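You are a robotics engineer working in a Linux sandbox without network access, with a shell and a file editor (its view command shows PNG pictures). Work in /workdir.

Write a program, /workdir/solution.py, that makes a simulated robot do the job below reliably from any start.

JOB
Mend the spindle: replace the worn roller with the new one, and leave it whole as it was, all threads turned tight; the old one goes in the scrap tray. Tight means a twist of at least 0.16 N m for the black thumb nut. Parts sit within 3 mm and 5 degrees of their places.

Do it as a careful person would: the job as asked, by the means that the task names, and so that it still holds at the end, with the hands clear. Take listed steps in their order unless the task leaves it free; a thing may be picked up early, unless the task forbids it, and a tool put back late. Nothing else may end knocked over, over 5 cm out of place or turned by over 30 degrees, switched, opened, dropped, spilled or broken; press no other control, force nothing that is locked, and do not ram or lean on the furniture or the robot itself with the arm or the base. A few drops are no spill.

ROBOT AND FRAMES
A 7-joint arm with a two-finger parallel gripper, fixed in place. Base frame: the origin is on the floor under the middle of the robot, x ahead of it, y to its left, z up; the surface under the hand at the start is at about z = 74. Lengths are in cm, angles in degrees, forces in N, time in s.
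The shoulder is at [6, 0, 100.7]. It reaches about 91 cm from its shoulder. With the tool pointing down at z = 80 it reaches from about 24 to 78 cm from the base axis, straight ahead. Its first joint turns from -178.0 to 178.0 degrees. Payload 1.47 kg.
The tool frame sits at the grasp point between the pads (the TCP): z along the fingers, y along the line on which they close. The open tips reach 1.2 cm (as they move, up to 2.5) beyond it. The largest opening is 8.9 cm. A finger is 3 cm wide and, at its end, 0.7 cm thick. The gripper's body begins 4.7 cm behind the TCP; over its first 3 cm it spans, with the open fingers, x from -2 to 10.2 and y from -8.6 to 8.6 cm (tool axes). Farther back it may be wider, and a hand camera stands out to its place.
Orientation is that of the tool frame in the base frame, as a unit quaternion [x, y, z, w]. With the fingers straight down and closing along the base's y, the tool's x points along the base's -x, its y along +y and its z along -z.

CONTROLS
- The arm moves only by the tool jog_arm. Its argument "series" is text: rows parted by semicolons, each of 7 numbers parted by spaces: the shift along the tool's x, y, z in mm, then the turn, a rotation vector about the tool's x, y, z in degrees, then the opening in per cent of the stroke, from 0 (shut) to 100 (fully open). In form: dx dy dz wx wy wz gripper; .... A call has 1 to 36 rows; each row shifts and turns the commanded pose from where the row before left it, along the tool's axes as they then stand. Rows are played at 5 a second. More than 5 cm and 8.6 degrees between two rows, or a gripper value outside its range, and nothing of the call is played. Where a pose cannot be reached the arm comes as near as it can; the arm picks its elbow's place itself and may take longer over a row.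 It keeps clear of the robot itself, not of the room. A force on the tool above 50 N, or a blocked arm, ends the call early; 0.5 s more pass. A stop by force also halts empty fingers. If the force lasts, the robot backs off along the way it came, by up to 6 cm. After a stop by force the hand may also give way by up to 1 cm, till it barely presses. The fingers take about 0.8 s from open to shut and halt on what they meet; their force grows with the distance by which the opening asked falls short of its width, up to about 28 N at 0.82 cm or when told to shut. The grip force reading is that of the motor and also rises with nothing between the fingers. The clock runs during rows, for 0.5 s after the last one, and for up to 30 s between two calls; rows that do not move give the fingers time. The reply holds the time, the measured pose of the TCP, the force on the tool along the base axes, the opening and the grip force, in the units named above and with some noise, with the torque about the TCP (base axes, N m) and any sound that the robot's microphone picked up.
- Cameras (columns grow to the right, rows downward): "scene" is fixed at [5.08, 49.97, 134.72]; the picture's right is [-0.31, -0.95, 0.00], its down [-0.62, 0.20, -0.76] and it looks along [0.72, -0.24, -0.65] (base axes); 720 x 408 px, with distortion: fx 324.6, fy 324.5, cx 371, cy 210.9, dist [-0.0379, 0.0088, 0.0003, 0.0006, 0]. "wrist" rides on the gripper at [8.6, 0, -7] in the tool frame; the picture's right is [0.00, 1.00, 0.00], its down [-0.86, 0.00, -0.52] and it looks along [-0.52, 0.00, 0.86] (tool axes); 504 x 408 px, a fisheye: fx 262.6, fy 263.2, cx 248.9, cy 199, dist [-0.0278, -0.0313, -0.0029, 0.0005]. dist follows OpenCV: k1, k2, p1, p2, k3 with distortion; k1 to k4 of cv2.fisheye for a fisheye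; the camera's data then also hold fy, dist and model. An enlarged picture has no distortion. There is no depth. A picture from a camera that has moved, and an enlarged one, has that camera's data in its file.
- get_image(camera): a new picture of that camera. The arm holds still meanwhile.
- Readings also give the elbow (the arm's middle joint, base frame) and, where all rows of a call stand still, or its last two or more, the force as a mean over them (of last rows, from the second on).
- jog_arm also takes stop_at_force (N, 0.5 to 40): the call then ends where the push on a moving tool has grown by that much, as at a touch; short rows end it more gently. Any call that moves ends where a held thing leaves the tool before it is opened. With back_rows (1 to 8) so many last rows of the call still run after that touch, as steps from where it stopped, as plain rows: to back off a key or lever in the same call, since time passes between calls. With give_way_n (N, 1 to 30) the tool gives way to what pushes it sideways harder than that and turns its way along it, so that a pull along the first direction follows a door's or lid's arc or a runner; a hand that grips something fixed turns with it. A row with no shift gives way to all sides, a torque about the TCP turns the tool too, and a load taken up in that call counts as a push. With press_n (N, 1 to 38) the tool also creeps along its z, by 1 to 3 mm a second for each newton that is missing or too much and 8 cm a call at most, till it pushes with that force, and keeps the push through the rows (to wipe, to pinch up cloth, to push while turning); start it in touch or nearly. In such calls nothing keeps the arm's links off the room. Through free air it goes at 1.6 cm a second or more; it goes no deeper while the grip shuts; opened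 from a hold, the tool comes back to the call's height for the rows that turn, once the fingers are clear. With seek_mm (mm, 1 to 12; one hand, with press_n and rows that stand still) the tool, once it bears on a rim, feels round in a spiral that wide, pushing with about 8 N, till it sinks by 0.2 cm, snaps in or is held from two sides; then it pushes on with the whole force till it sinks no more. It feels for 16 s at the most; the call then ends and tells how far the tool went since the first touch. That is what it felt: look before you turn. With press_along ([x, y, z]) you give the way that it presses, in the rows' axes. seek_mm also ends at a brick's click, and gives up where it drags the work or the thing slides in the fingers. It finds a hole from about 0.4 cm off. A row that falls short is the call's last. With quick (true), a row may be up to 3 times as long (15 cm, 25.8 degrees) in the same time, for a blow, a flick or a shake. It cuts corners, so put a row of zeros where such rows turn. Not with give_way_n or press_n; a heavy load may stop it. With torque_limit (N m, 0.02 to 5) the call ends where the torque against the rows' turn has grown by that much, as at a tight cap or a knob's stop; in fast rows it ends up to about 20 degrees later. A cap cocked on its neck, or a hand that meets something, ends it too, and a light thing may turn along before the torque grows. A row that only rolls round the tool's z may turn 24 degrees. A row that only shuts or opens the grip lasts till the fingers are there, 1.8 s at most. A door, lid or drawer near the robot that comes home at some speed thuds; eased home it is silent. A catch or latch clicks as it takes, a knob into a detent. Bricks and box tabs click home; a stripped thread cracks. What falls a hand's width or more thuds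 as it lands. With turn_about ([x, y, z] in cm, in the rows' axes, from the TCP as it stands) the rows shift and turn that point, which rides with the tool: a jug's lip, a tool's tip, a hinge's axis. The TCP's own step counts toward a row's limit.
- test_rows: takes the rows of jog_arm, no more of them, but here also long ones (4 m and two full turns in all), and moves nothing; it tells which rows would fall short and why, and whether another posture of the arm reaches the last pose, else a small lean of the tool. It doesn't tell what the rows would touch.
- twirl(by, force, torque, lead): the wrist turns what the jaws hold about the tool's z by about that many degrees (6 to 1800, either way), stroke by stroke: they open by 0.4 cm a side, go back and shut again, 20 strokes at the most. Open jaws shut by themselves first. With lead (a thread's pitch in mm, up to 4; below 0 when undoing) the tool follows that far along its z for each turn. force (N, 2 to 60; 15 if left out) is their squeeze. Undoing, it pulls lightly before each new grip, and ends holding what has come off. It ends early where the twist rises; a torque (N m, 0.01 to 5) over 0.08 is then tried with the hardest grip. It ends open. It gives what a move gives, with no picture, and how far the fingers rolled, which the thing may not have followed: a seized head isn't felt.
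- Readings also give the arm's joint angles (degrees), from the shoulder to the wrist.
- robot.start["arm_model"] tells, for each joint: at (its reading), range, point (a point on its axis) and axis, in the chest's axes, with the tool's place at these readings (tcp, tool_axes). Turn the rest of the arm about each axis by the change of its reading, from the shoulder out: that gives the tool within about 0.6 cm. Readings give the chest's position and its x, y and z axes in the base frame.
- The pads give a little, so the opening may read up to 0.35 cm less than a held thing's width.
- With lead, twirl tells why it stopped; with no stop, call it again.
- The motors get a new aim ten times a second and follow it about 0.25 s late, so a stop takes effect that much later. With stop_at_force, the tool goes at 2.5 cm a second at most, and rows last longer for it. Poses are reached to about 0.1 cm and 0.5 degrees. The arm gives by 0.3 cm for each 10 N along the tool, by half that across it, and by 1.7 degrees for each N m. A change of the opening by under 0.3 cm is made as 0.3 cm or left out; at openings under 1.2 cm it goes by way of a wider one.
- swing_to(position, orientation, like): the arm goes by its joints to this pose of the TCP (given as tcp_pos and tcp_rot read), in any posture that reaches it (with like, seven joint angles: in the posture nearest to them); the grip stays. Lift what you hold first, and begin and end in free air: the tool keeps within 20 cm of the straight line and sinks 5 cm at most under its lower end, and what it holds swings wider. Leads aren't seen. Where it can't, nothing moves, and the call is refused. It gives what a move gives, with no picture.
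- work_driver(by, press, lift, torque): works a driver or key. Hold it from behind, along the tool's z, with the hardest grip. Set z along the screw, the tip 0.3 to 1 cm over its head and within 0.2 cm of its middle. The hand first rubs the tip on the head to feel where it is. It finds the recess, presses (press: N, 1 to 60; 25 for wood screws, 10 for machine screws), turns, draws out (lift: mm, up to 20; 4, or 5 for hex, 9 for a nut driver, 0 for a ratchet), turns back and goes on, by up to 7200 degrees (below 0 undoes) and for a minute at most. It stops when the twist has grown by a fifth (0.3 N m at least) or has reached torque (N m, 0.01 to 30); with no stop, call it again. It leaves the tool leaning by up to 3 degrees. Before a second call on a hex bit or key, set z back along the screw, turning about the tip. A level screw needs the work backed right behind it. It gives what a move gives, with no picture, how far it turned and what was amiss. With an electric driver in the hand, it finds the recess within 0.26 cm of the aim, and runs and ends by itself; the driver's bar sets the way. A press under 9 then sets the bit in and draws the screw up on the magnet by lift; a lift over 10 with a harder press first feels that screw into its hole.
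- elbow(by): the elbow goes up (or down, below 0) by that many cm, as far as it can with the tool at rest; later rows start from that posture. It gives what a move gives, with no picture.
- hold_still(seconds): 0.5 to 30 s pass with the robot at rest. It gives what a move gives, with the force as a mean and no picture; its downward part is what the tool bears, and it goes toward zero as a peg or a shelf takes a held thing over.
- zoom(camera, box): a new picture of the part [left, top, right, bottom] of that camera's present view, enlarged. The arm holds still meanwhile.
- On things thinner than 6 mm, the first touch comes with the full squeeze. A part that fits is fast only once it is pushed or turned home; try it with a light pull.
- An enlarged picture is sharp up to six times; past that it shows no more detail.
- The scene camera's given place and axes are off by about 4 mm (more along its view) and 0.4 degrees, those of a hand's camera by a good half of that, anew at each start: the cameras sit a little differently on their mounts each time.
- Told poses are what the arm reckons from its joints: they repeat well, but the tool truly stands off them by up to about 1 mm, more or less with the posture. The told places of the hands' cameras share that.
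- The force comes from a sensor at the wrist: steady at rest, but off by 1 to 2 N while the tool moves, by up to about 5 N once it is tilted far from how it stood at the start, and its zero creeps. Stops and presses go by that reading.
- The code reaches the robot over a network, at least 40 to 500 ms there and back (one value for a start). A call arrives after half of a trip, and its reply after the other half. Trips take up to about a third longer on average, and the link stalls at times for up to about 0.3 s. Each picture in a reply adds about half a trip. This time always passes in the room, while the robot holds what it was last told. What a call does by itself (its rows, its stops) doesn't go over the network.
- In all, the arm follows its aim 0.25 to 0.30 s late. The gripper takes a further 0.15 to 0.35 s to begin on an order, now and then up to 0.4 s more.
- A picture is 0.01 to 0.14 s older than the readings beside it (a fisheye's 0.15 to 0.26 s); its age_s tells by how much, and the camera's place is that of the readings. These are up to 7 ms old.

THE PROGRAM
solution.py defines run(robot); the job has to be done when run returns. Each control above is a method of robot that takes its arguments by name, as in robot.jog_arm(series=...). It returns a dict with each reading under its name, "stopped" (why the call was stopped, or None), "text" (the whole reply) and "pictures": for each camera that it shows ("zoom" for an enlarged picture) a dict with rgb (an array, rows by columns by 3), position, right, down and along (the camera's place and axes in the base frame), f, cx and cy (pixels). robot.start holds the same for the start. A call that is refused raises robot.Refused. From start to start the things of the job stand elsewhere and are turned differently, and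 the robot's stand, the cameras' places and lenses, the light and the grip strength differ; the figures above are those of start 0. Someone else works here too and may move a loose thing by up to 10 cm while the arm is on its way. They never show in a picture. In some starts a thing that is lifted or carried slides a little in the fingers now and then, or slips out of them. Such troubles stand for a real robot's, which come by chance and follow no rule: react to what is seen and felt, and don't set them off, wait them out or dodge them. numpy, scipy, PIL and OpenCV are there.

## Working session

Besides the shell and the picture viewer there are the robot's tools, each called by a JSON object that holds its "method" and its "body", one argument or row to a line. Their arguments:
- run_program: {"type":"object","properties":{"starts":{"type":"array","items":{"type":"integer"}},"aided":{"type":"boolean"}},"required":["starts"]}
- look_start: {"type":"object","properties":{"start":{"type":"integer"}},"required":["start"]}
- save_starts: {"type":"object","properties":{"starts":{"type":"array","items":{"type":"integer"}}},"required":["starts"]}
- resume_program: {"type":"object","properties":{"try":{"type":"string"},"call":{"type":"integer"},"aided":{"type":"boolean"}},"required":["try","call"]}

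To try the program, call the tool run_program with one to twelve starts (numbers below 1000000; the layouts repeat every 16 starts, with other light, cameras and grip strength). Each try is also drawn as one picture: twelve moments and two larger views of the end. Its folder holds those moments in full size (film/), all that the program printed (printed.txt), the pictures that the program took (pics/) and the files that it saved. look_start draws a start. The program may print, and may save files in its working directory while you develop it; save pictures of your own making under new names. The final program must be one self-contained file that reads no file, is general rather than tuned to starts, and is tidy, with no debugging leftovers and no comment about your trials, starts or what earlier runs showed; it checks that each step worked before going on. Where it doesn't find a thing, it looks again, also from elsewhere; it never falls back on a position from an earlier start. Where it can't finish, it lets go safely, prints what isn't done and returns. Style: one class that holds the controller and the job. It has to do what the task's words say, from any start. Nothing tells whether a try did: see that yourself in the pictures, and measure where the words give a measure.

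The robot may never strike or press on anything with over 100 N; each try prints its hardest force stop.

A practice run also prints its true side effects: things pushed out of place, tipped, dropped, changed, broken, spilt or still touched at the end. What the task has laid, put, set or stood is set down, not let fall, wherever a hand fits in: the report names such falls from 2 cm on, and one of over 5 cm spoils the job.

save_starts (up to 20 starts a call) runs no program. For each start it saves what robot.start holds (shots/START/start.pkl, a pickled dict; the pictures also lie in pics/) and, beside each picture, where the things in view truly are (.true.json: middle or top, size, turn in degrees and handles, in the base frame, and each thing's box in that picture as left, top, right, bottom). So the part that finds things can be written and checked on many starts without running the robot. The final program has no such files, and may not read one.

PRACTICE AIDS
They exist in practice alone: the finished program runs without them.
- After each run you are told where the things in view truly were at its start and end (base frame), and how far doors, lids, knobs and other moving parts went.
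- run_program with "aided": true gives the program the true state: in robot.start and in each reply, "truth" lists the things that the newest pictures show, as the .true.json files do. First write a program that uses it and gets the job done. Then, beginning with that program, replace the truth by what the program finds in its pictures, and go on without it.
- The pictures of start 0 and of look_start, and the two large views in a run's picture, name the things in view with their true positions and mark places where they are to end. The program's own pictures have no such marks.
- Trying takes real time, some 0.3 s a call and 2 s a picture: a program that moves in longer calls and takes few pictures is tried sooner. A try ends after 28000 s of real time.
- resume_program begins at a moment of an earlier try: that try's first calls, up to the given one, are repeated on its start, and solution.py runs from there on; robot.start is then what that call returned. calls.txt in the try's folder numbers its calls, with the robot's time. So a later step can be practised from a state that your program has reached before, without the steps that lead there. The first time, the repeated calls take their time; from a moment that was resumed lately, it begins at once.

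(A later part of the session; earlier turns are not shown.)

```bash
cd /workdir && ls && cat mk.sh && wc -l dev/*.py && cat dev/head.py
```

```text
__pycache__
dev
mk.sh
mont.py
pics
runs
shots
solution.py
start0
sum.py
#!/bin/sh
cd /workdir && cat dev/head.py dev/mid.py dev/job.py ${1:-dev/dbg.py} > solution.py && python3 -m py_compile solution.py
    82 dev/base.py
   376 dev/body.py
    67 dev/dbg.py
    24 dev/e1.py
    17 dev/e2.py
    49 dev/e3.py
    18 dev/e4.py
    24 dev/e5.py
     9 dev/ed.py
   197 dev/head.py
   874 dev/job.py
    20 dev/m1.py
    40 dev/m2.py
   180 dev/main.py
   104 dev/mid.py
    12 dev/pp.py
    23 dev/t1.py
    85 dev/tmp.py
    21 dev/util.py
    19 dev/v1.py
    27 dev/v2.py
    45 dev/v3.py
    21 dev/v4.py
    25 dev/x1.py
    36 dev/x2.py
    20 dev/x3.py
  2415 total
"""Mends the feed spindle: takes it apart, swaps the roller and builds it up again.

Lengths are in cm and angles in degrees. A hand pose is a TCP position with a heading (the
side that the camera is on) and a tilt (the fingers lean toward the heading, camera on top).
"""
import itertools
from collections import namedtuple

import cv2
import numpy as np
from scipy import ndimage, optimize
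from scipy.spatial import ConvexHull, cKDTree
from scipy.spatial.transform import Rotation

# seat: height of the underside over the bench when assembled; rings: radii of the edges on a
# face; band: radius at which a face shows its colour; tilt: how the hand holds it on the rod.
Part = namedtuple("Part", "name radius height seat rings band colour tilt")
NUT = Part("thumb nut", 1.5, 1.4, 11.95, (1.5, 1.4, 0.43), 0.9, "black", 0)
GEAR = Part("drive gear", 1.8, 1.2, 10.7, (1.8, 1.6, 0.43), 1.1, "white", 0)
COLLAR = Part("collar", 1.25, 1.2, 9.5, (1.25, 0.43), 0.85, "orange", 0)
BEARING = Part("ball bearing", 1.1, 1.1, 8.4, (1.1, 0.91, 0.63, 0.43), 0.77, "red", 0)
SLEEVE = Part("brass sleeve", 0.8, 1.8, 6.6, (0.8, 0.43), 0.62, "brass", 0)
WHEEL = Part("guide wheel", 2.0, 1.0, 5.6, (2.0, 0.43), 1.3, "green", 0)
WORN = Part("worn roller", 1.5, 2.8, 2.8, (1.5, 0.8, 0.43), 1.15, "brown", 30)
NEW = WORN._replace(name="new roller", colour="blue")
SPACERS = (WHEEL, SLEEVE, BEARING, COLLAR, GEAR)

Sighting = namedtuple("Sighting", "centre axis edges colour")

BENCH = 74.0
ROD_TOP = 12.6
STACK_TOP = NUT.seat + NUT.height
PITCH_MM = 1.25
STROKE = 8.89
UP = np.array([0.0, 0.0, 1.0])
CAMERA_AT = np.array([8.6, 0.0, -7.0])
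CAMERA_AXES = np.array([[0.0, -0.856, -0.517], [1.0, 0.0, 0.0], [0.0, -0.517, 0.856]])
CELL = 0.5
MAP_HALF = 45.0
PLATE_TOP = 0.6
TRAY_FLOOR = 0.4
TRAY_RIM = 2.5
LEAFLET_SLOPE = 2.2
TIGHT = 0.25
LOWEST_TILT = -25
# Where the bench is surveyed from: back from the spindle, sideways, tilt.
NEAR_STATIONS = ((15, -10, 15), (14, 0, 32), (15, 10, 15))
FAR_STATIONS = ((18, -22, 30), (17, 0, 0), (8, 0, 30), (18, 22, 30))


def unit(v):
    return v / (np.linalg.norm(v) + 1e-12)


def ramp(v, low, high):
    return np.clip((v - low) / (high - low), 0, 1)


def wrap(angle):
    return (angle + 180) % 360 - 180


def level(heading):
    return np.array([np.cos(np.radians(heading)), np.sin(np.radians(heading)), 0.0])


def ring(radius, z, count):
    return np.array([radius * level(a) + z * UP for a in np.arange(count) * 360 / count])


def turn(rotvec_degrees):
    return Rotation.from_rotvec(rotvec_degrees, degrees=True).as_matrix()


def rotvec(matrix):
    return Rotation.from_matrix(matrix).as_rotvec(degrees=True)


def attitude(heading, tilt=0.0):
    x = level(heading)
    return np.column_stack([x, np.cross(-UP, x), -UP]) @ turn([0, tilt, 0])


def tip_depth(gap):
    """How far the finger tips reach beyond the TCP at an opening."""
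    return np.interp(gap, [0, 1.6, 2.2, 3, 4, 5.3, 8.9], [2.47, 2.55, 2.55, 2.5, 2.42, 2.25, 1.23])


def project(view, points):
    d = points - view["position"]
    x, y, z = d @ view["right"], d @ view["down"], d @ view["along"]
    r = np.hypot(x, y) + 1e-9
    if view.get("model") == "fisheye":
        t = np.arctan2(r, z)
        scale = np.where(t < 1.1, t * np.polyval([*view["dist"][::-1], 1], t * t), 9.0) / r
    else:
        z = np.maximum(z, 1e-3)
        k = view.get("dist", (0, 0))
        rr = np.minimum((r / z) ** 2, 4.0)
        scale = (1 + k[0] * rr + k[1] * rr * rr) / z
    return np.stack([view["cx"] + view["f"] * x * scale,
                     view["cy"] + view.get("fy", view["f"]) * y * scale], -1)


def sample(image, pixels):
    """Bilinear look-up at pixels of any shape (..., n, 2); zero outside the image."""
    flat = np.clip(pixels, -9, 9999).astype(np.float32).reshape(-1, pixels.shape[-2], 2)
    out = [cv2.remap(image, flat[i:i + 30000], None, cv2.INTER_LINEAR) for i in range(0, len(flat), 30000)]
    return np.concatenate(out).reshape(pixels.shape[:-1] + image.shape[2:])


def log_image(view):
    return np.log(view["rgb"].astype(np.float32) + 8)


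def gradient_tensor(image, blur):
    """Products of the colour gradients, scaled so that a step edge gives its height."""
    smooth = cv2.GaussianBlur(image, (0, 0), blur)
    gx, gy = (cv2.Sobel(smooth, cv2.CV_32F, *order, scale=blur * 0.31) for order in ((1, 0), (0, 1)))
    return np.dstack([(gx * gx).mean(2), (gx * gy).mean(2), (gy * gy).mean(2)])


def outline(part, axis, eye):
    """Points, tangents and weights of a part's edges, about its centre, for an eye at that offset."""
    axis = axis if axis @ eye >= 0 else -axis
    across = eye - axis * (axis @ eye) + 1e-6
    u, half = unit(across), axis * part.height / 2
    w = np.cross(axis, u)
    c, s, _ = ring(1, 0, 48).T[..., None]
    radial, tangent = c * u + s * w, c * w - s * u
    near = ramp(radial @ eye - part.radius, 0, 0.4)
    face = np.full(48, ramp(axis @ eye - part.height / 2, 0, 2))
    edges = [(part.radius * radial - half, tangent, near), (part.radius * radial + half, tangent, np.maximum(near, face))]
    edges += [(r * radial + half, tangent, face) for r in part.rings[1:]]
    graze = min(part.radius / np.linalg.norm(across), 1)
    along = np.linspace(-0.8, 0.8, int(8 * part.height))[:, None] * half
    for side in (-1, 1):
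        flank = part.radius * (graze * u + side * np.sqrt(1 - graze ** 2) * w)
        edges.append((flank + along, np.tile(axis, (len(along), 1)), np.full(len(along), ramp(graze, 0.8, 0.5))))
    points, tangents, weights = (np.concatenate(column) for column in zip(*edges))
    return points[weights > 0], tangents[weights > 0], weights[weights > 0]


def edge_match(view, tensor, part, centres, axis, soft, jaws):
    """How well the picture's edges follow a part's outline at each of the centres.

    Returns the sum of the evidence for and against, and the mean match from 0 to 1. Edges that
    are pressed into the pads, which close along jaws, are left out.
    """
    middle = centres.mean(0)
    points, tangents, weights = outline(part, axis, view["position"] - middle)
    weights = weights * ramp(part.radius - np.abs(points @ jaws), 0.1, 0.2)
    t = project(view, middle + points + 0.01 * tangents) - project(view, middle + points)
    tx, ty = (t / (np.linalg.norm(t, axis=1, keepdims=True) + 1e-9)).T
    j = sample(tensor, project(view, centres[:, None] + points))
    lengthwise = np.abs(j[..., 0] * tx * tx + 2 * j[..., 1] * tx * ty + j[..., 2] * ty * ty)
    crosswise = np.abs(j[..., 0] + j[..., 2] - lengthwise)
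    strength = np.maximum(np.sqrt(crosswise) - np.sqrt(lengthwise), 0)
    match = strength / (strength + soft)
    return (match - 0.2) @ weights / 100, match @ weights / weights.sum()


def fit_part(view, part, centre, shifts, span, axes=(UP,), loose=(), swivels=(), jaws=(0, 0, 0)):
    """Finds a part within span of centre along two shifts, with its axis among the given ones.

    The result is then refined along the shifts and the loose directions, and about the swivels.
    Returns the centre, the axis and the edge match.
    """
    image = log_image(view)
    pixels_per_cm = view["f"] / ((centre - view["position"]) @ view["along"])
    step = max(0.06, span / 22)
    coarse = gradient_tensor(image, max(1.0, 0.75 * step * pixels_per_cm))
    ticks = np.arange(-span, span + step / 2, step)
    centres = centre + np.array(list(itertools.product(ticks, ticks))) @ np.array(shifts)
    scores = np.array([edge_match(view, coarse, part, centres, axis, 0.08, jaws)[0] for axis in axes])
    tensors = [(blur, gradient_tensor(image, max(1.0, blur * pixels_per_cm))) for blur in (0.04, 0.016)]
    directions = np.array([*shifts, *loose])
    count = len(directions)

    def refine(first_centre, first_axis):
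        def pose(x):
            swivel = 20 * x[count:] @ np.array(swivels).reshape(-1, 3)
            return first_centre + x[:count] @ directions, turn(swivel) @ first_axis

        def match(x, tensor, soft):
            at, axis = pose(x)
            return np.ravel(edge_match(view, tensor, part, at[None], axis, soft, jaws))

        x = np.zeros(count + len(swivels))
        for blur, tensor in tensors:
            simplex = x + np.vstack([0 * x, 1.5 * blur * np.eye(len(x))])
            x = optimize.minimize(lambda v: -match(v, tensor, 0.15)[0], x, method="Nelder-Mead",
                                  options={"initial_simplex": simplex, "xatol": 2e-3, "fatol": 1e-4}).x
        return match(x, tensor, 0.15)[0], *pose(x), match(x, tensor, 0.05)[1]

    fits = [refine(centres[scores[i].argmax()], axes[i]) for i in np.argsort(-scores.max(1))[:3]]
    return max(fits, key=lambda fit: fit[0])[1:]
```

```bash
cd /workdir && cat dev/mid.py
```

```text
def colour_share(colour, tones, bench):
    """How far log colours are of a named colour (0 to 1), with the bench's tone taken as grey."""
    r, g, b = np.moveaxis(tones - bench, -1, 0)
    red, blue, light = r - g, b - g, (r + g + b) / 3
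    grey = ramp(np.hypot(red, blue), 0.45, 0.3)
    return {
        "black": lambda: ramp(light, -0.6, -0.9) * grey,
        "white": lambda: ramp(light, -1.0, -0.7) * grey,
        "green": lambda: ramp(-red, 0.15, 0.3) * ramp(-blue, 0.15, 0.3),
        "blue": lambda: ramp(-red, 0.15, 0.3) * ramp(blue, 0.2, 0.35),
        "red": lambda: ramp(red, 0.3, 0.55) * ramp(-blue / np.maximum(red, 0.1), 0.45, 0.25),
        "orange": lambda: ramp(red, 0.28, 0.4) * ramp(-blue, 0.3, 0.55),
        "brass": lambda: ramp(red, 0.42, 0.3) * ramp(red, -0.1, 0.0) * ramp(-blue, 0.3, 0.5),
        "brown": lambda: ramp(red, 0.12, 0.22) * ramp(-blue, 0.1, 0.2) * ramp(-blue, 0.9, 0.65),
    }[colour]()


def spindle_votes(view, feet):
    """How much the picture looks as if the assembled spindle stood at each of the feet."""
    image = log_image(view)

    def tones(at, points):
        return sample(image, project(view, at[:, None] + points))

    wheel_points = np.vstack([ring(1.5, WHEEL.seat + 0.9, 10), ring(1.8, WHEEL.seat + 0.4, 10)])
    votes = colour_share("green", tones(feet, wheel_points), 0).mean(1)
    likely = votes > 0.25
    if likely.any():
        around, plate, nut = (tones(feet[likely], points) for points in
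                              (ring(8.5, 0, 16), ring(3.3, 0.6, 16), ring(0.8, STACK_TOP - 0.5, 8)))
        light = np.percentile(around.mean(2), 65, axis=1)[:, None]
        tint = np.median(around[..., 2] - around[..., 0], axis=1)[:, None]
        dark_nut = ramp(light - nut.mean(2), 0.4, 0.8) * (nut.min(2) > 1)
        blue_plate = ramp(light - plate.mean(2), 0.1, 0.4) * ramp(plate[..., 2] - plate[..., 0] - tint, 0.05, 0.2)
        votes[likely] *= dark_nut.mean(1) * blue_plate.mean(1)
    return votes * likely


def hand_points(gap):
    """Points on the hand, in the tool frame, at an opening."""
    tip, inner = tip_depth(gap), gap / 2
    boxes = [(-2.6, 2.6, -5.2, 5.2, -8, -4.7), (-3.9, 3.9, -5.2, 5.2, -14, -8), (-4.6, 4.6, -4.6, 4.6, -28, -14),
             (7, 11.5, -1.7, 1.7, -11, -6), (3.5, 9, -0.7, 0.7, -14, -8), (-6.4, -3, -1.8, 1.8, -12.5, -8)]
    for side in (-1, 1):
        boxes += [(-1.5, 1.5, side * inner, side * outer, back, front) for outer, back, front in (
            (inner + 0.8, tip - 1.4, tip), (inner + 1.5, tip - 3.2, tip - 1.4),
            (inner + 3.0, tip - 5.5, tip - 3.2), (5.6 + 0.34 * gap, -8, tip - 5.5))]
    points = []
    for box in boxes:
        ticks = [np.linspace(a, b, int(abs(b - a) / (0.6 if box[5] > -4 else 1.5)) + 2)
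                 for a, b in zip(box[::2], box[1::2])]
        points.append(np.stack(np.meshgrid(*ticks), -1).reshape(-1, 3))
    return np.vstack(points)


def grip_position(part, foot, heading, tilt):
    """The TCP position at which the fingers hold a part standing at foot, clear of its support."""
    crossing = np.array([-0.7 * np.clip(tilt / 15, -1, 1), 0, tip_depth(2 * part.radius)])
    rise = 0.2 + 0.8 * abs(np.sin(np.radians(tilt)))
    return foot + rise * UP - attitude(heading, tilt) @ crossing


def side_grip_position(part, centre, heading, tilt):
    """The same for a part that lies on its side, with its axis along the heading."""
    lean, depth = np.radians(tilt), part.radius - 0.2
    crossing = np.array([0, 0, -depth])
    if tilt:
        crossing = np.array([depth / (2 * np.sin(lean)) - 1.5, 0, -depth / (2 * np.cos(lean))])
    crossing[2] += tip_depth(2 * part.radius)
    return centre - 0.15 * part.height * np.sin(lean) * level(heading) - attitude(heading, tilt) @ crossing


def stands(sighting):
    return abs(sighting.axis[2]) > 0.7


def underside(part, cosine):
    """How far a part reaches below its centre, with its axis at that cosine to the vertical."""
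    return part.height / 2 * abs(cosine) + part.radius * np.sqrt(max(1 - cosine ** 2, 0))


def open_gap(part):
    return 2 * part.radius + 1.4


def largest(mask):
    labels, count = ndimage.label(mask)
    return labels == 1 + np.argmax(np.bincount(labels.ravel(), minlength=2)[1:])


def hull(mask):
    filled = np.zeros(mask.shape, np.uint8)
    if mask.any():
        cv2.fillConvexPoly(filled, cv2.convexHull(np.argwhere(mask)[:, ::-1].astype(np.int32)), 1)
    return filled > 0


def margin(mask):
    """For each map cell, the distance to the nearest cell outside the mask."""
    return CELL * ndimage.distance_transform_edt(mask)
```

```bash
cd /workdir && sed -n 1,430p dev/job.py
```

```text
class SpindleJob:
    """The arm's controller and the repair. A step that goes amiss raises RuntimeError."""

    def __init__(self, robot):
        self.robot = robot
        self.lens = robot.start["pictures"]["wrist"]
        self.mount = np.zeros(6)
        self.read(robot.start)
        self.aim_at_reading()
        self.opening = min(self.gap, STROKE)
        model = robot.start["arm_model"]
        joints = np.array(model["point"])
        self.shoulder = np.array(robot.start["chest position"]) + joints[0]
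        self.arm_length = np.linalg.norm(np.diff(joints[[1, 3, 4]], axis=0), axis=1).sum()
        to_tool = model["tcp"] - joints[5]
        self.hand_length = abs(to_tool @ model["axis"][6])
        self.wrist_offset = np.linalg.norm(np.cross(to_tool, model["axis"][6]))
        self.bench = BENCH
        self.foot = self.bench_tone = self.cells = self.tray = None
        self.views, self.bare, self.ever_bare, self.heights = [], None, False, None
        self.rod_for_tilt = {}
        self.on_rod = [WORN, *SPACERS, NUT]
        self.laid = {}
        self.lost_at = {}
        self.held = self.held_at = self.held_tilt = None

    # ------------------------------------------------------------------ moving

    def read(self, reply):
        self.tcp = np.array(reply["tcp_pos"], float)
        self.axes = Rotation.from_quat(reply["tcp_rot"]).as_matrix()
        self.joints = np.array(reply["joint angles"], float)
        self.force = np.array(reply.get("mean force", reply["force"]), float)
        self.twist = reply["torque"][2]
        self.gap = reply["finger_gap"]
        return reply["stopped"]

    def aim_at_reading(self):
        self.aim, self.aim_axes = self.tcp.copy(), self.axes.copy()
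        self.at_ease = False

    def bearing(self, point):
        return np.degrees(np.arctan2(point[1] - self.shoulder[1], point[0] - self.shoulder[0]))

    def stance(self):
        """The commanded heading, unwrapped as the wrist is wound, and the commanded tilt."""
        x, y = self.aim_axes[:, 0], self.aim_axes[:, 1]
        wound = self.bearing(self.tcp) - self.joints[6] - self.joints[4] * np.cos(np.radians(self.joints[5]))
        return wound + wrap(np.degrees(np.arctan2(y[0], -y[1])) - wound), np.degrees(np.arcsin(x[2]))

    def play(self, poses, **options):
        """Runs one row for each (position, axes). Returns why the arm stopped early, or None."""
        self.at_ease = False
        for first in range(0, len(poses), 36):
            start, start_axes, rows = self.aim, self.aim_axes, []
            for position, axes in poses[first:first + 36]:
                rows.append([*(10 * (position - self.aim) @ self.aim_axes), *rotvec(self.aim_axes.T @ axes),
                             100 * self.opening / STROKE])
                self.aim, self.aim_axes = position, axes
            series = "; ".join(" ".join(f"{v:.3f}" for v in row) for row in rows)
            try:
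                stopped = self.read(self.robot.jog_arm(series=series, **options))
            except self.robot.Refused:
                self.aim, self.aim_axes = start, start_axes
                raise
            if stopped:
                if "as far along" in stopped and np.allclose(start_axes, self.aim_axes, atol=1e-4):
                    way = unit(self.aim - start)
                    self.aim = start + way * ((self.tcp - start) @ way)
                else:
                    self.aim_at_reading()
                return stopped
        if np.linalg.norm(self.tcp - self.aim) > 0.7:
            self.aim_at_reading()
            return "the arm fell short"
        return None

    def rest(self, rows=3, **options):
        return self.play([(self.aim, self.aim_axes)] * rows, **options)

    def set_gap(self, gap):
        self.opening = min(gap, STROKE)
        self.rest(1)
        self.rest(2)

    def travel(self, *stances, speed=4.5):
        """Eases through free air to each (position, heading, tilt) in turn, and comes to rest.

        Rows are relative, so half of what the last such move missed by is made good in this one.
        """
        if self.at_ease:
            self.aim = (self.aim + self.tcp) / 2
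            self.aim_axes = self.aim_axes @ turn(rotvec(self.aim_axes.T @ self.axes) / 2)
        last = np.array([*self.aim, *self.stance()])
        lean = rotvec(attitude(*last[3:]).T @ self.aim_axes)
        poses = []
        for position, heading, tilt in stances:
            goal = np.array([*position, heading, tilt])
            way = goal - last
            size = max(np.linalg.norm(way[:3]) / speed, (np.linalg.norm(way[3:]) + np.linalg.norm(lean)) / 8)
            count = int(1.6 * size) + 1
            for share in (1 - np.cos(np.pi * np.arange(1, count + 1) / count)) / 2:
                at = last + share * way
                poses.append((at[:3], attitude(*at[3:]) @ turn((1 - share) * lean)))
            last, lean = goal, 0 * lean
        stopped = self.play(poses + poses[-1:] * 3)
        self.check_hold()
        if stopped:
            raise RuntimeError(f"a move ended early ({stopped})")
        self.at_ease = True

    def safe_above(self, position):
        return np.array([*position[:2], max(position[2], self.bench + 18)])

    def rise(self):
        if self.aim[2] < self.bench + 17.5:
            self.travel((self.safe_above(self.aim), *self.stance()), speed=3)

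    def fly(self, position, heading, tilt, gap=STROKE):
        """Goes up to the height that clears the spindle, across and down; an empty hand opens to gap."""
        self.rise()
        if not self.held:
            self.opening = gap
        self.travel((self.safe_above(position), heading, tilt), (position, heading, tilt), speed=3 if self.held else 4.5)

    def creep(self, *legs, force=4.0):
        """Moves straight up or down through (height, step) legs. Tells whether it met something."""
        heights = [self.aim[2]]
        for height, step in legs:
            count = int(np.ceil(abs(height - heights[-1]) / step))
            heights += list(np.linspace(heights[-1], height, count + 1)[1:])
        poses = [(np.array([*self.aim[:2], z]), self.aim_axes) for z in heights[1:] + heights[-1:]]
        stopped = self.play(poses, stop_at_force=force)
        self.check_hold()
        return stopped is not None

    def swing(self, position, heading, tilt):
        axes = attitude(heading, tilt)
        self.read(self.robot.swing_to(position=position.tolist(), orientation=Rotation.from_matrix(axes).as_quat().tolist(),
                                      like=[float(self.bearing(position)), 10, 0, 90, 0, 60, 0]))
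        self.aim, self.aim_axes = position, axes
        self.rest()

    def reaches(self, position, axes, spare=1.0):
        z = axes[:, 2]
        flange = position - self.hand_length * z
        back = self.shoulder - flange
        wrist = flange + self.wrist_offset * unit(back - z * (back @ z))
        return np.linalg.norm(wrist - self.shoulder) < self.arm_length - spare and np.hypot(*position[:2]) > 33

    # ------------------------------------------------------------------ holding

    def check_hold(self):
        part = self.held
        if part and abs(self.gap - 2 * part.radius + 0.05) > 0.4:
            self.lost_at[part] = self.tcp
            self.let_go()
            raise RuntimeError(f"the {part.name} is not in the fingers")

    def take_hold(self, part, centre, upright_tilt):
        """Shuts on a part; upright_tilt is the hand's tilt at which the part will stand upright."""
        self.set_gap(0)
        self.laid.pop(part, None)
        self.held, self.held_tilt = part, upright_tilt
        self.held_at = (centre - self.tcp) @ self.axes * [1, 0, 1]
        self.check_hold()

    def let_go(self):
        part, self.held = self.held, None
        self.set_gap(open_gap(part))

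    def held_foot(self):
        return self.tcp + self.axes @ self.held_at - self.held.height / 2 * UP

    def carry_pose(self, foot, heading):
        """The pose that stands the held part at foot, as nearly upright as the camera allows."""
        tilt = max(self.held_tilt, LOWEST_TILT)
        centre = foot + underside(self.held, np.cos(np.radians(tilt - self.held_tilt))) * UP
        return centre - attitude(heading, tilt) @ self.held_at, heading, tilt

    def sits_well(self):
        """Whether the held part can go down the rod without the hand meeting the rod or the stack."""
        lowest, highest = {NEW: (26, 45), WORN: (-10, 45), NUT: (-5, 5)}.get(self.held, (-10, 16))
        return lowest < self.held_tilt < highest

    def look_in_hand(self):
        """Finds where the held part now sits in the fingers."""
        part = self.held
        x, y, z = self.axes.T
        centre = self.tcp + self.axes @ self.held_at
        view = self.close_view(centre, np.hypot(part.radius, part.height / 2) + 1.2)
        axes = [self.axes @ attitude(0, self.held_tilt + angle)[2] for angle in range(-30, 31, 5)]
        seen = self.sight(view, part, centre, [x, z], 1.2, axes=axes, loose=[y], swivels=[y], jaws=y)
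        if seen.edges < 0.3:
            self.rest(1)
            return self.check_hold()
        moved = (seen.centre - self.tcp) @ self.axes - self.held_at
        ray = unit(CAMERA_AT - self.held_at)
        if abs(np.cross(moved, ray)[1]) < 0.07 and abs(moved @ ray) < 0.25:
            moved -= ray * (moved @ ray)  # unmoved in the picture: the depth known so far is the better one
        self.held_at = self.held_at + moved
        axis = seen.axis @ self.axes
        tilt = np.degrees(np.arctan2(axis[0], -axis[2]))
        if abs(tilt - self.held_tilt) > (1.2 if part.height > 1.5 else 3):
            self.held_tilt = tilt

    # ------------------------------------------------------------------ seeing

    def remount(self, view):
        """A wrist picture with the camera's measured offset from its given place applied."""
        axes = np.column_stack([view["right"], view["down"], view["along"]])
        right, down, along = (axes @ turn(self.mount[3:])).T
        return {**view, "position": view["position"] + axes @ self.mount[:3], "right": right, "down": down, "along": along}

    def wide_view(self):
        """A wrist picture, with masks of what it shows past the hand and of the bare bench."""
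        view = self.remount(self.robot.get_image(camera="wrist")["pictures"]["wrist"])
        image = log_image(view)
        if self.bench_tone is None:
            return view
        tones = cv2.GaussianBlur(image, (0, 0), 1.2) - self.bench_tone
        tensor = gradient_tensor(image, 1.5)
        rows, columns = np.indices(image.shape[:2])
        tips = project(view, self.tcp + self.axes @ [2.2, 0, tip_depth(self.gap)])
        shown = (np.hypot(columns - view["cx"], rows - view["cy"]) < 0.93 * view["f"]) & (rows < tips[1])
        tint = np.hypot(tones[..., 0] - tones[..., 1], tones[..., 2] - tones[..., 1])
        bare = largest(shown & (tint < 0.08) & (tones.mean(2) > -1) & (tensor[..., 0] + tensor[..., 2] < 0.09 ** 2))
        bare = ndimage.binary_dilation(bare, iterations=5, mask=shown & (tint < 0.12) & (tones.mean(2) > -0.9))
        paper = shown & ~bare & (tint < 0.12) & (tones.mean(2) > 0.05)
        red = shown & (tones[..., 0] - tones[..., 1] > 0.45) & (tones[..., 2] - tones[..., 1] > -0.25)
        return {**view, "masks": np.dstack([shown, bare, paper, red]).astype(np.float32)}

    def close_view(self, centre, radius):
        """An enlarged wrist picture of a ball about centre."""
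        right, down, along = (self.axes @ CAMERA_AXES).T
        view = self.remount({**self.lens, "position": self.tcp + self.axes @ CAMERA_AT,
                             "right": right, "down": down, "along": along})
        height, width = view["rgb"].shape[:2]
        half = np.clip(view["f"] * radius / np.linalg.norm(centre - view["position"]), 42, 130)
        u, v = np.clip(project(view, centre), half, [width - half, height - half])
        box = [int(u - half), int(v - half), int(u + half), int(v + half)]
        return self.remount(self.robot.zoom(camera="wrist", box=box)["pictures"]["zoom"])

    def sight(self, view, part, centre, shifts, span, **freedom):
        """Fits a part to a picture, and tells how well its edges and its colour agree."""
        centre, axis, edges = fit_part(view, part, centre, shifts, span, **freedom)
        eye = unit(view["position"] - centre)
        face = axis if axis @ eye > 0 else -axis
        u = unit(np.cross(face, eye))
        c, s, _ = ring(1, 0, 24).T[..., None]
        if face @ eye > 0.5:
            patch = face * part.height / 2 + part.band * (c * u + s * np.cross(face, u))
        else:
            patch = part.radius * (np.cross(u, face) + 0.4 * c * u) + 0.3 * part.height * s * face
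        tones = sample(log_image(view), project(view, centre + patch))
        return Sighting(centre, axis, edges, colour_share(part.colour, tones, self.bench_tone).mean())

    def sight_upright(self, part, centre, span):
        """Looks for a part that stands with its middle within span of centre."""
        view = self.close_view(centre, np.hypot(part.radius, part.height / 2) + span + 0.3)
        return self.sight(view, part, centre, np.eye(3)[:2], span, loose=[unit(centre - view["position"])])

    def sight_loose(self, part, centre, span):
        """The sighting of a part that stands, leans or lies within span of centre, or None."""
        view = self.close_view(centre, np.hypot(part.radius, part.height / 2) + span + 0.3)
        flat, loose = np.eye(3)[:2], [unit(centre - view["position"])]
        low = min(centre[2] - min(part.height / 2, part.radius), self.bench + PLATE_TOP)
        standing, lying = (np.array([*centre[:2], low + above]) for above in (part.height / 2, part.radius))
        seen = self.sight(view, part, standing, flat, span, loose=loose)
        if seen.edges < (0.45 if part in (NUT, GEAR) else 0.65):
            leaning = [turn(18 * level(a)) @ UP for a in range(0, 360, 45)]
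            others = [self.sight(view, part, standing, flat, span, axes=leaning, loose=loose, swivels=flat),
                      self.sight(view, part, lying, flat, span, axes=ring(1, 0, 24)[:12], loose=loose, swivels=[UP])]
            other = max(others, key=lambda s: s.edges * (s.colour > 0.25))
            if other.edges > max(seen.edges + 0.08, 0.5):
                seen = other
        floor = seen.centre[2] - underside(part, seen.axis[2]) - self.bench
        return seen if self.convincing(seen) and -0.6 < floor < 3.2 else None

    def sight_on_rod(self, part, slack=0.5):
        """The sighting of a part on the rod, within slack of its seat, or None."""
        centre = self.foot + (part.seat + part.height / 2) * UP
        seen = self.sight_upright(part, centre, 0.8 if part == NUT else 0.4)
        return seen if self.convincing(seen, 0.22) and np.linalg.norm(seen.centre - centre) < slack else None

    @staticmethod
    def convincing(sighting, edges=0.38):
        return sighting.edges > edges and sighting.colour > 0.25

    # ------------------------------------------------------------------ the spindle's place

    def find_spindle(self):
        """Finds the spindle roughly, then checks it from above; looks round where that fails."""
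        ticks = np.arange(-90, 90, 0.5)
        feet = np.stack([*np.meshgrid(ticks, ticks), np.full((len(ticks),) * 2, self.bench)], -1).reshape(-1, 3)
        distance = np.hypot(feet[:, 0], feet[:, 1])
        feet = feet[(distance > 30) & (distance < 88) & (feet[:, 0] > -10)]
        views = list(self.robot.start["pictures"].values())
        for heading in (0, 35, -35, 70, -70, None):
            votes = sum(spindle_votes(view, feet) for view in views)
            if votes.max() > 0.2:
                self.foot = feet[votes.argmax()]
                self.swing(self.lookout(15, 0), self.bearing(self.foot), 15)
                near = feet[np.linalg.norm(feet - self.foot, axis=1) < 6]
                view = self.wide_view()
                votes = spindle_votes(view, near)
                if votes.max() > 0.2:
                    self.foot = np.average(near, 0, np.maximum(votes - 0.8 * votes.max(), 0))
                    around = np.vstack([ring(radius, 0, 60) for radius in (7.5, 9, 11)])
                    self.bench_tone = np.median(sample(log_image(view), project(view, self.foot + around)), 0)
                    return
                feet = feet[np.linalg.norm(feet - self.foot, axis=1) > 3]
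            if heading is not None:
                self.swing(self.shoulder + 34 * level(heading) + 10 * UP, heading, 35)
                views = [self.wide_view(), self.robot.get_image(camera="scene")["pictures"]["scene"]]
        raise RuntimeError("the spindle was not found")

    def lookout(self, back, sideways):
        heading = self.bearing(self.foot)
        return self.foot - back * level(heading) + sideways * level(heading + 90) + 31 * UP

    def measure_spindle(self):
        """Feels the spindle's height, then finds its axis and the wrist camera's true place."""
        heading = self.bearing(self.foot)
        self.fly(self.foot + 18.5 * UP, heading, 0)
        seen = self.sight_upright(NUT, self.foot + (NUT.seat + NUT.height / 2) * UP, 1.8)
        if not self.convincing(seen):
            raise RuntimeError("the thumb nut was not seen on the spindle")
        self.foot = np.array([*seen.centre[:2], self.bench])
        sightings = []
        for roll in (-80, 80, 0):
            self.travel((self.foot + 18 * UP, heading + roll, 0))
            sightings.append(self.nut_in_camera())
        top = self.fit_mount(sightings, self.bench + NUT.seat + NUT.height / 2, 1.0)
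        self.foot = np.array([*top[:2], self.bench])
        self.bench = self.feel_top(top[2] + NUT.height / 2 + 1.0) - STACK_TOP
        self.foot = np.array([*top[:2], self.bench])
        self.set_gap(STROKE)
        self.travel((self.foot + 15 * UP, heading, 0))
        self.rest()
        sightings.append(self.nut_in_camera())
        top = self.fit_mount(sightings, self.bench + NUT.seat + NUT.height / 2, 0.01)
        self.foot = np.array([*top[:2], self.bench])
        ticks = np.arange(-MAP_HALF, MAP_HALF, CELL)
        self.cells = self.foot + np.stack([*np.meshgrid(ticks, ticks), np.zeros((len(ticks),) * 2)], -1)

    def nut_in_camera(self):
        """The camera's given pose, and the nut's centre in the camera's own axes."""
        centre = self.foot + (NUT.seat + NUT.height / 2) * UP
        view = self.close_view(centre, 2.8)
        seen = self.sight(view, NUT, centre, np.eye(3)[:2], 1.0, loose=[unit(centre - view["position"])])
        if seen.edges < 0.3:
            raise RuntimeError("the thumb nut was not seen on the spindle")
        axes = np.column_stack([view["right"], view["down"], view["along"]])
        given = axes @ turn(self.mount[3:]).T
        return view["position"] - given @ self.mount[:3], given, (seen.centre - view["position"]) @ axes

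    def fit_mount(self, sightings, height, height_doubt):
        def residuals(x):
            out = [x[:3] / 0.4, x[3:6] / 0.3, [(x[8] - height) / height_doubt]]
            for position, axes, seen in sightings:
                miss = ((x[6:] - position) @ axes - x[:3]) @ turn(x[3:6]) - seen
                depth = miss @ unit(seen)
                out += [(miss - depth * unit(seen)) / 0.01, [depth / 0.06]]
            return np.concatenate(out)

        x = optimize.least_squares(residuals, [*self.mount, *self.foot[:2], height], loss="soft_l1", f_scale=2).x
        self.mount = x[:6]
        return x[6:]

    def feel_top(self, above):
        """The height of the nut's top, felt with shut fingers from a height above it."""
        self.fly(self.foot + 18.5 * UP, self.bearing(self.foot), 0, gap=0)
        self.rest()
        if not self.creep((above + tip_depth(0), 0.4), (above - 3 + tip_depth(0), 0.1), force=3):
            raise RuntimeError("the top of the spindle was not felt")
        top = self.tcp[2] - tip_depth(0)
        self.travel((self.aim + 2 * UP, *self.stance()))
        return top

    # ------------------------------------------------------------------ the bench

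    def distance_from(self, point):
        return np.linalg.norm(self.cells[..., :2] - point[:2], axis=2)

    def on_map(self, views, height):
        """For each map cell at a height: how many views show it, and show it bare, papery or red."""
        return np.moveaxis(sum(sample(v["masks"], project(v, self.cells + height * UP)) > 0.6 for v in views), 2, 0)

    def survey(self, stations=NEAR_STATIONS):
        """Maps the bench: where it is bare, how high the rest is, and where the tray stands."""
        self.views = []
        for back, sideways, tilt in stations:
            position = self.lookout(back, sideways)
            while not self.reaches(position, attitude(self.bearing(self.foot), tilt)) and position[2] > self.bench + 20:
                position -= UP + level(self.bearing(position))
            self.fly(position, self.bearing(self.foot), tilt)
            self.views.append(self.wide_view())
        self.draw_map()

    def draw_map(self):
        shown, bare, _, red = self.on_map(self.views, 1.0)
        self.bare = bare > 0
        self.heights = 3.0 * ((shown > 0) & ~self.bare & hull(self.bare))
        plate = (self.distance_from(self.foot) < 7.5) & (red == 0)
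        self.heights[plate] = np.minimum(self.heights[plate], PLATE_TOP)
        self.heights[margin(red > 0) > 1.6] = TRAY_FLOOR
        _, bare, paper, _ = self.on_map(self.views, 0.0)
        sheets, count = ndimage.label(ndimage.binary_closing(margin((paper > 0) & (bare == 0)) > CELL, iterations=4))
        for label in range(1, count + 1):
            if np.sum(sheets == label) * CELL ** 2 > 40:
                sheet = hull(sheets == label)
                front = self.cells[sheet][self.distance_from(self.foot)[sheet].argmin()]
                rise = 3.5 + LEAFLET_SLOPE * (self.cells[sheet] - front) @ unit(front - self.foot)
                self.heights[sheet] = np.clip(rise, self.heights[sheet], 28)
        self.tray = self.find_tray(self.views)

    def find_tray(self, views):
        """The middle of the tray's floor, if the views show the whole tray."""
        shown, _, _, red = self.on_map(views, TRAY_RIM)
        tray = largest(2 * red > shown)
        if tray.sum() * CELL ** 2 < 50:
            return None
        middle, size, _ = cv2.minAreaRect(self.cells[tray][:, :2].astype(np.float32))
        whole = 7.5 < min(size) < 11 and 9.5 < max(size) < 13
        return np.array([*middle, self.bench + TRAY_FLOOR]) if whole else None

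    def obstacles(self, part, foot):
        """A search tree of points that fill all things but the part at foot and what it rests on."""
        heights = np.where((self.distance_from(foot) < part.radius + 1.1) & (self.heights <= 3), 0, self.heights)
```

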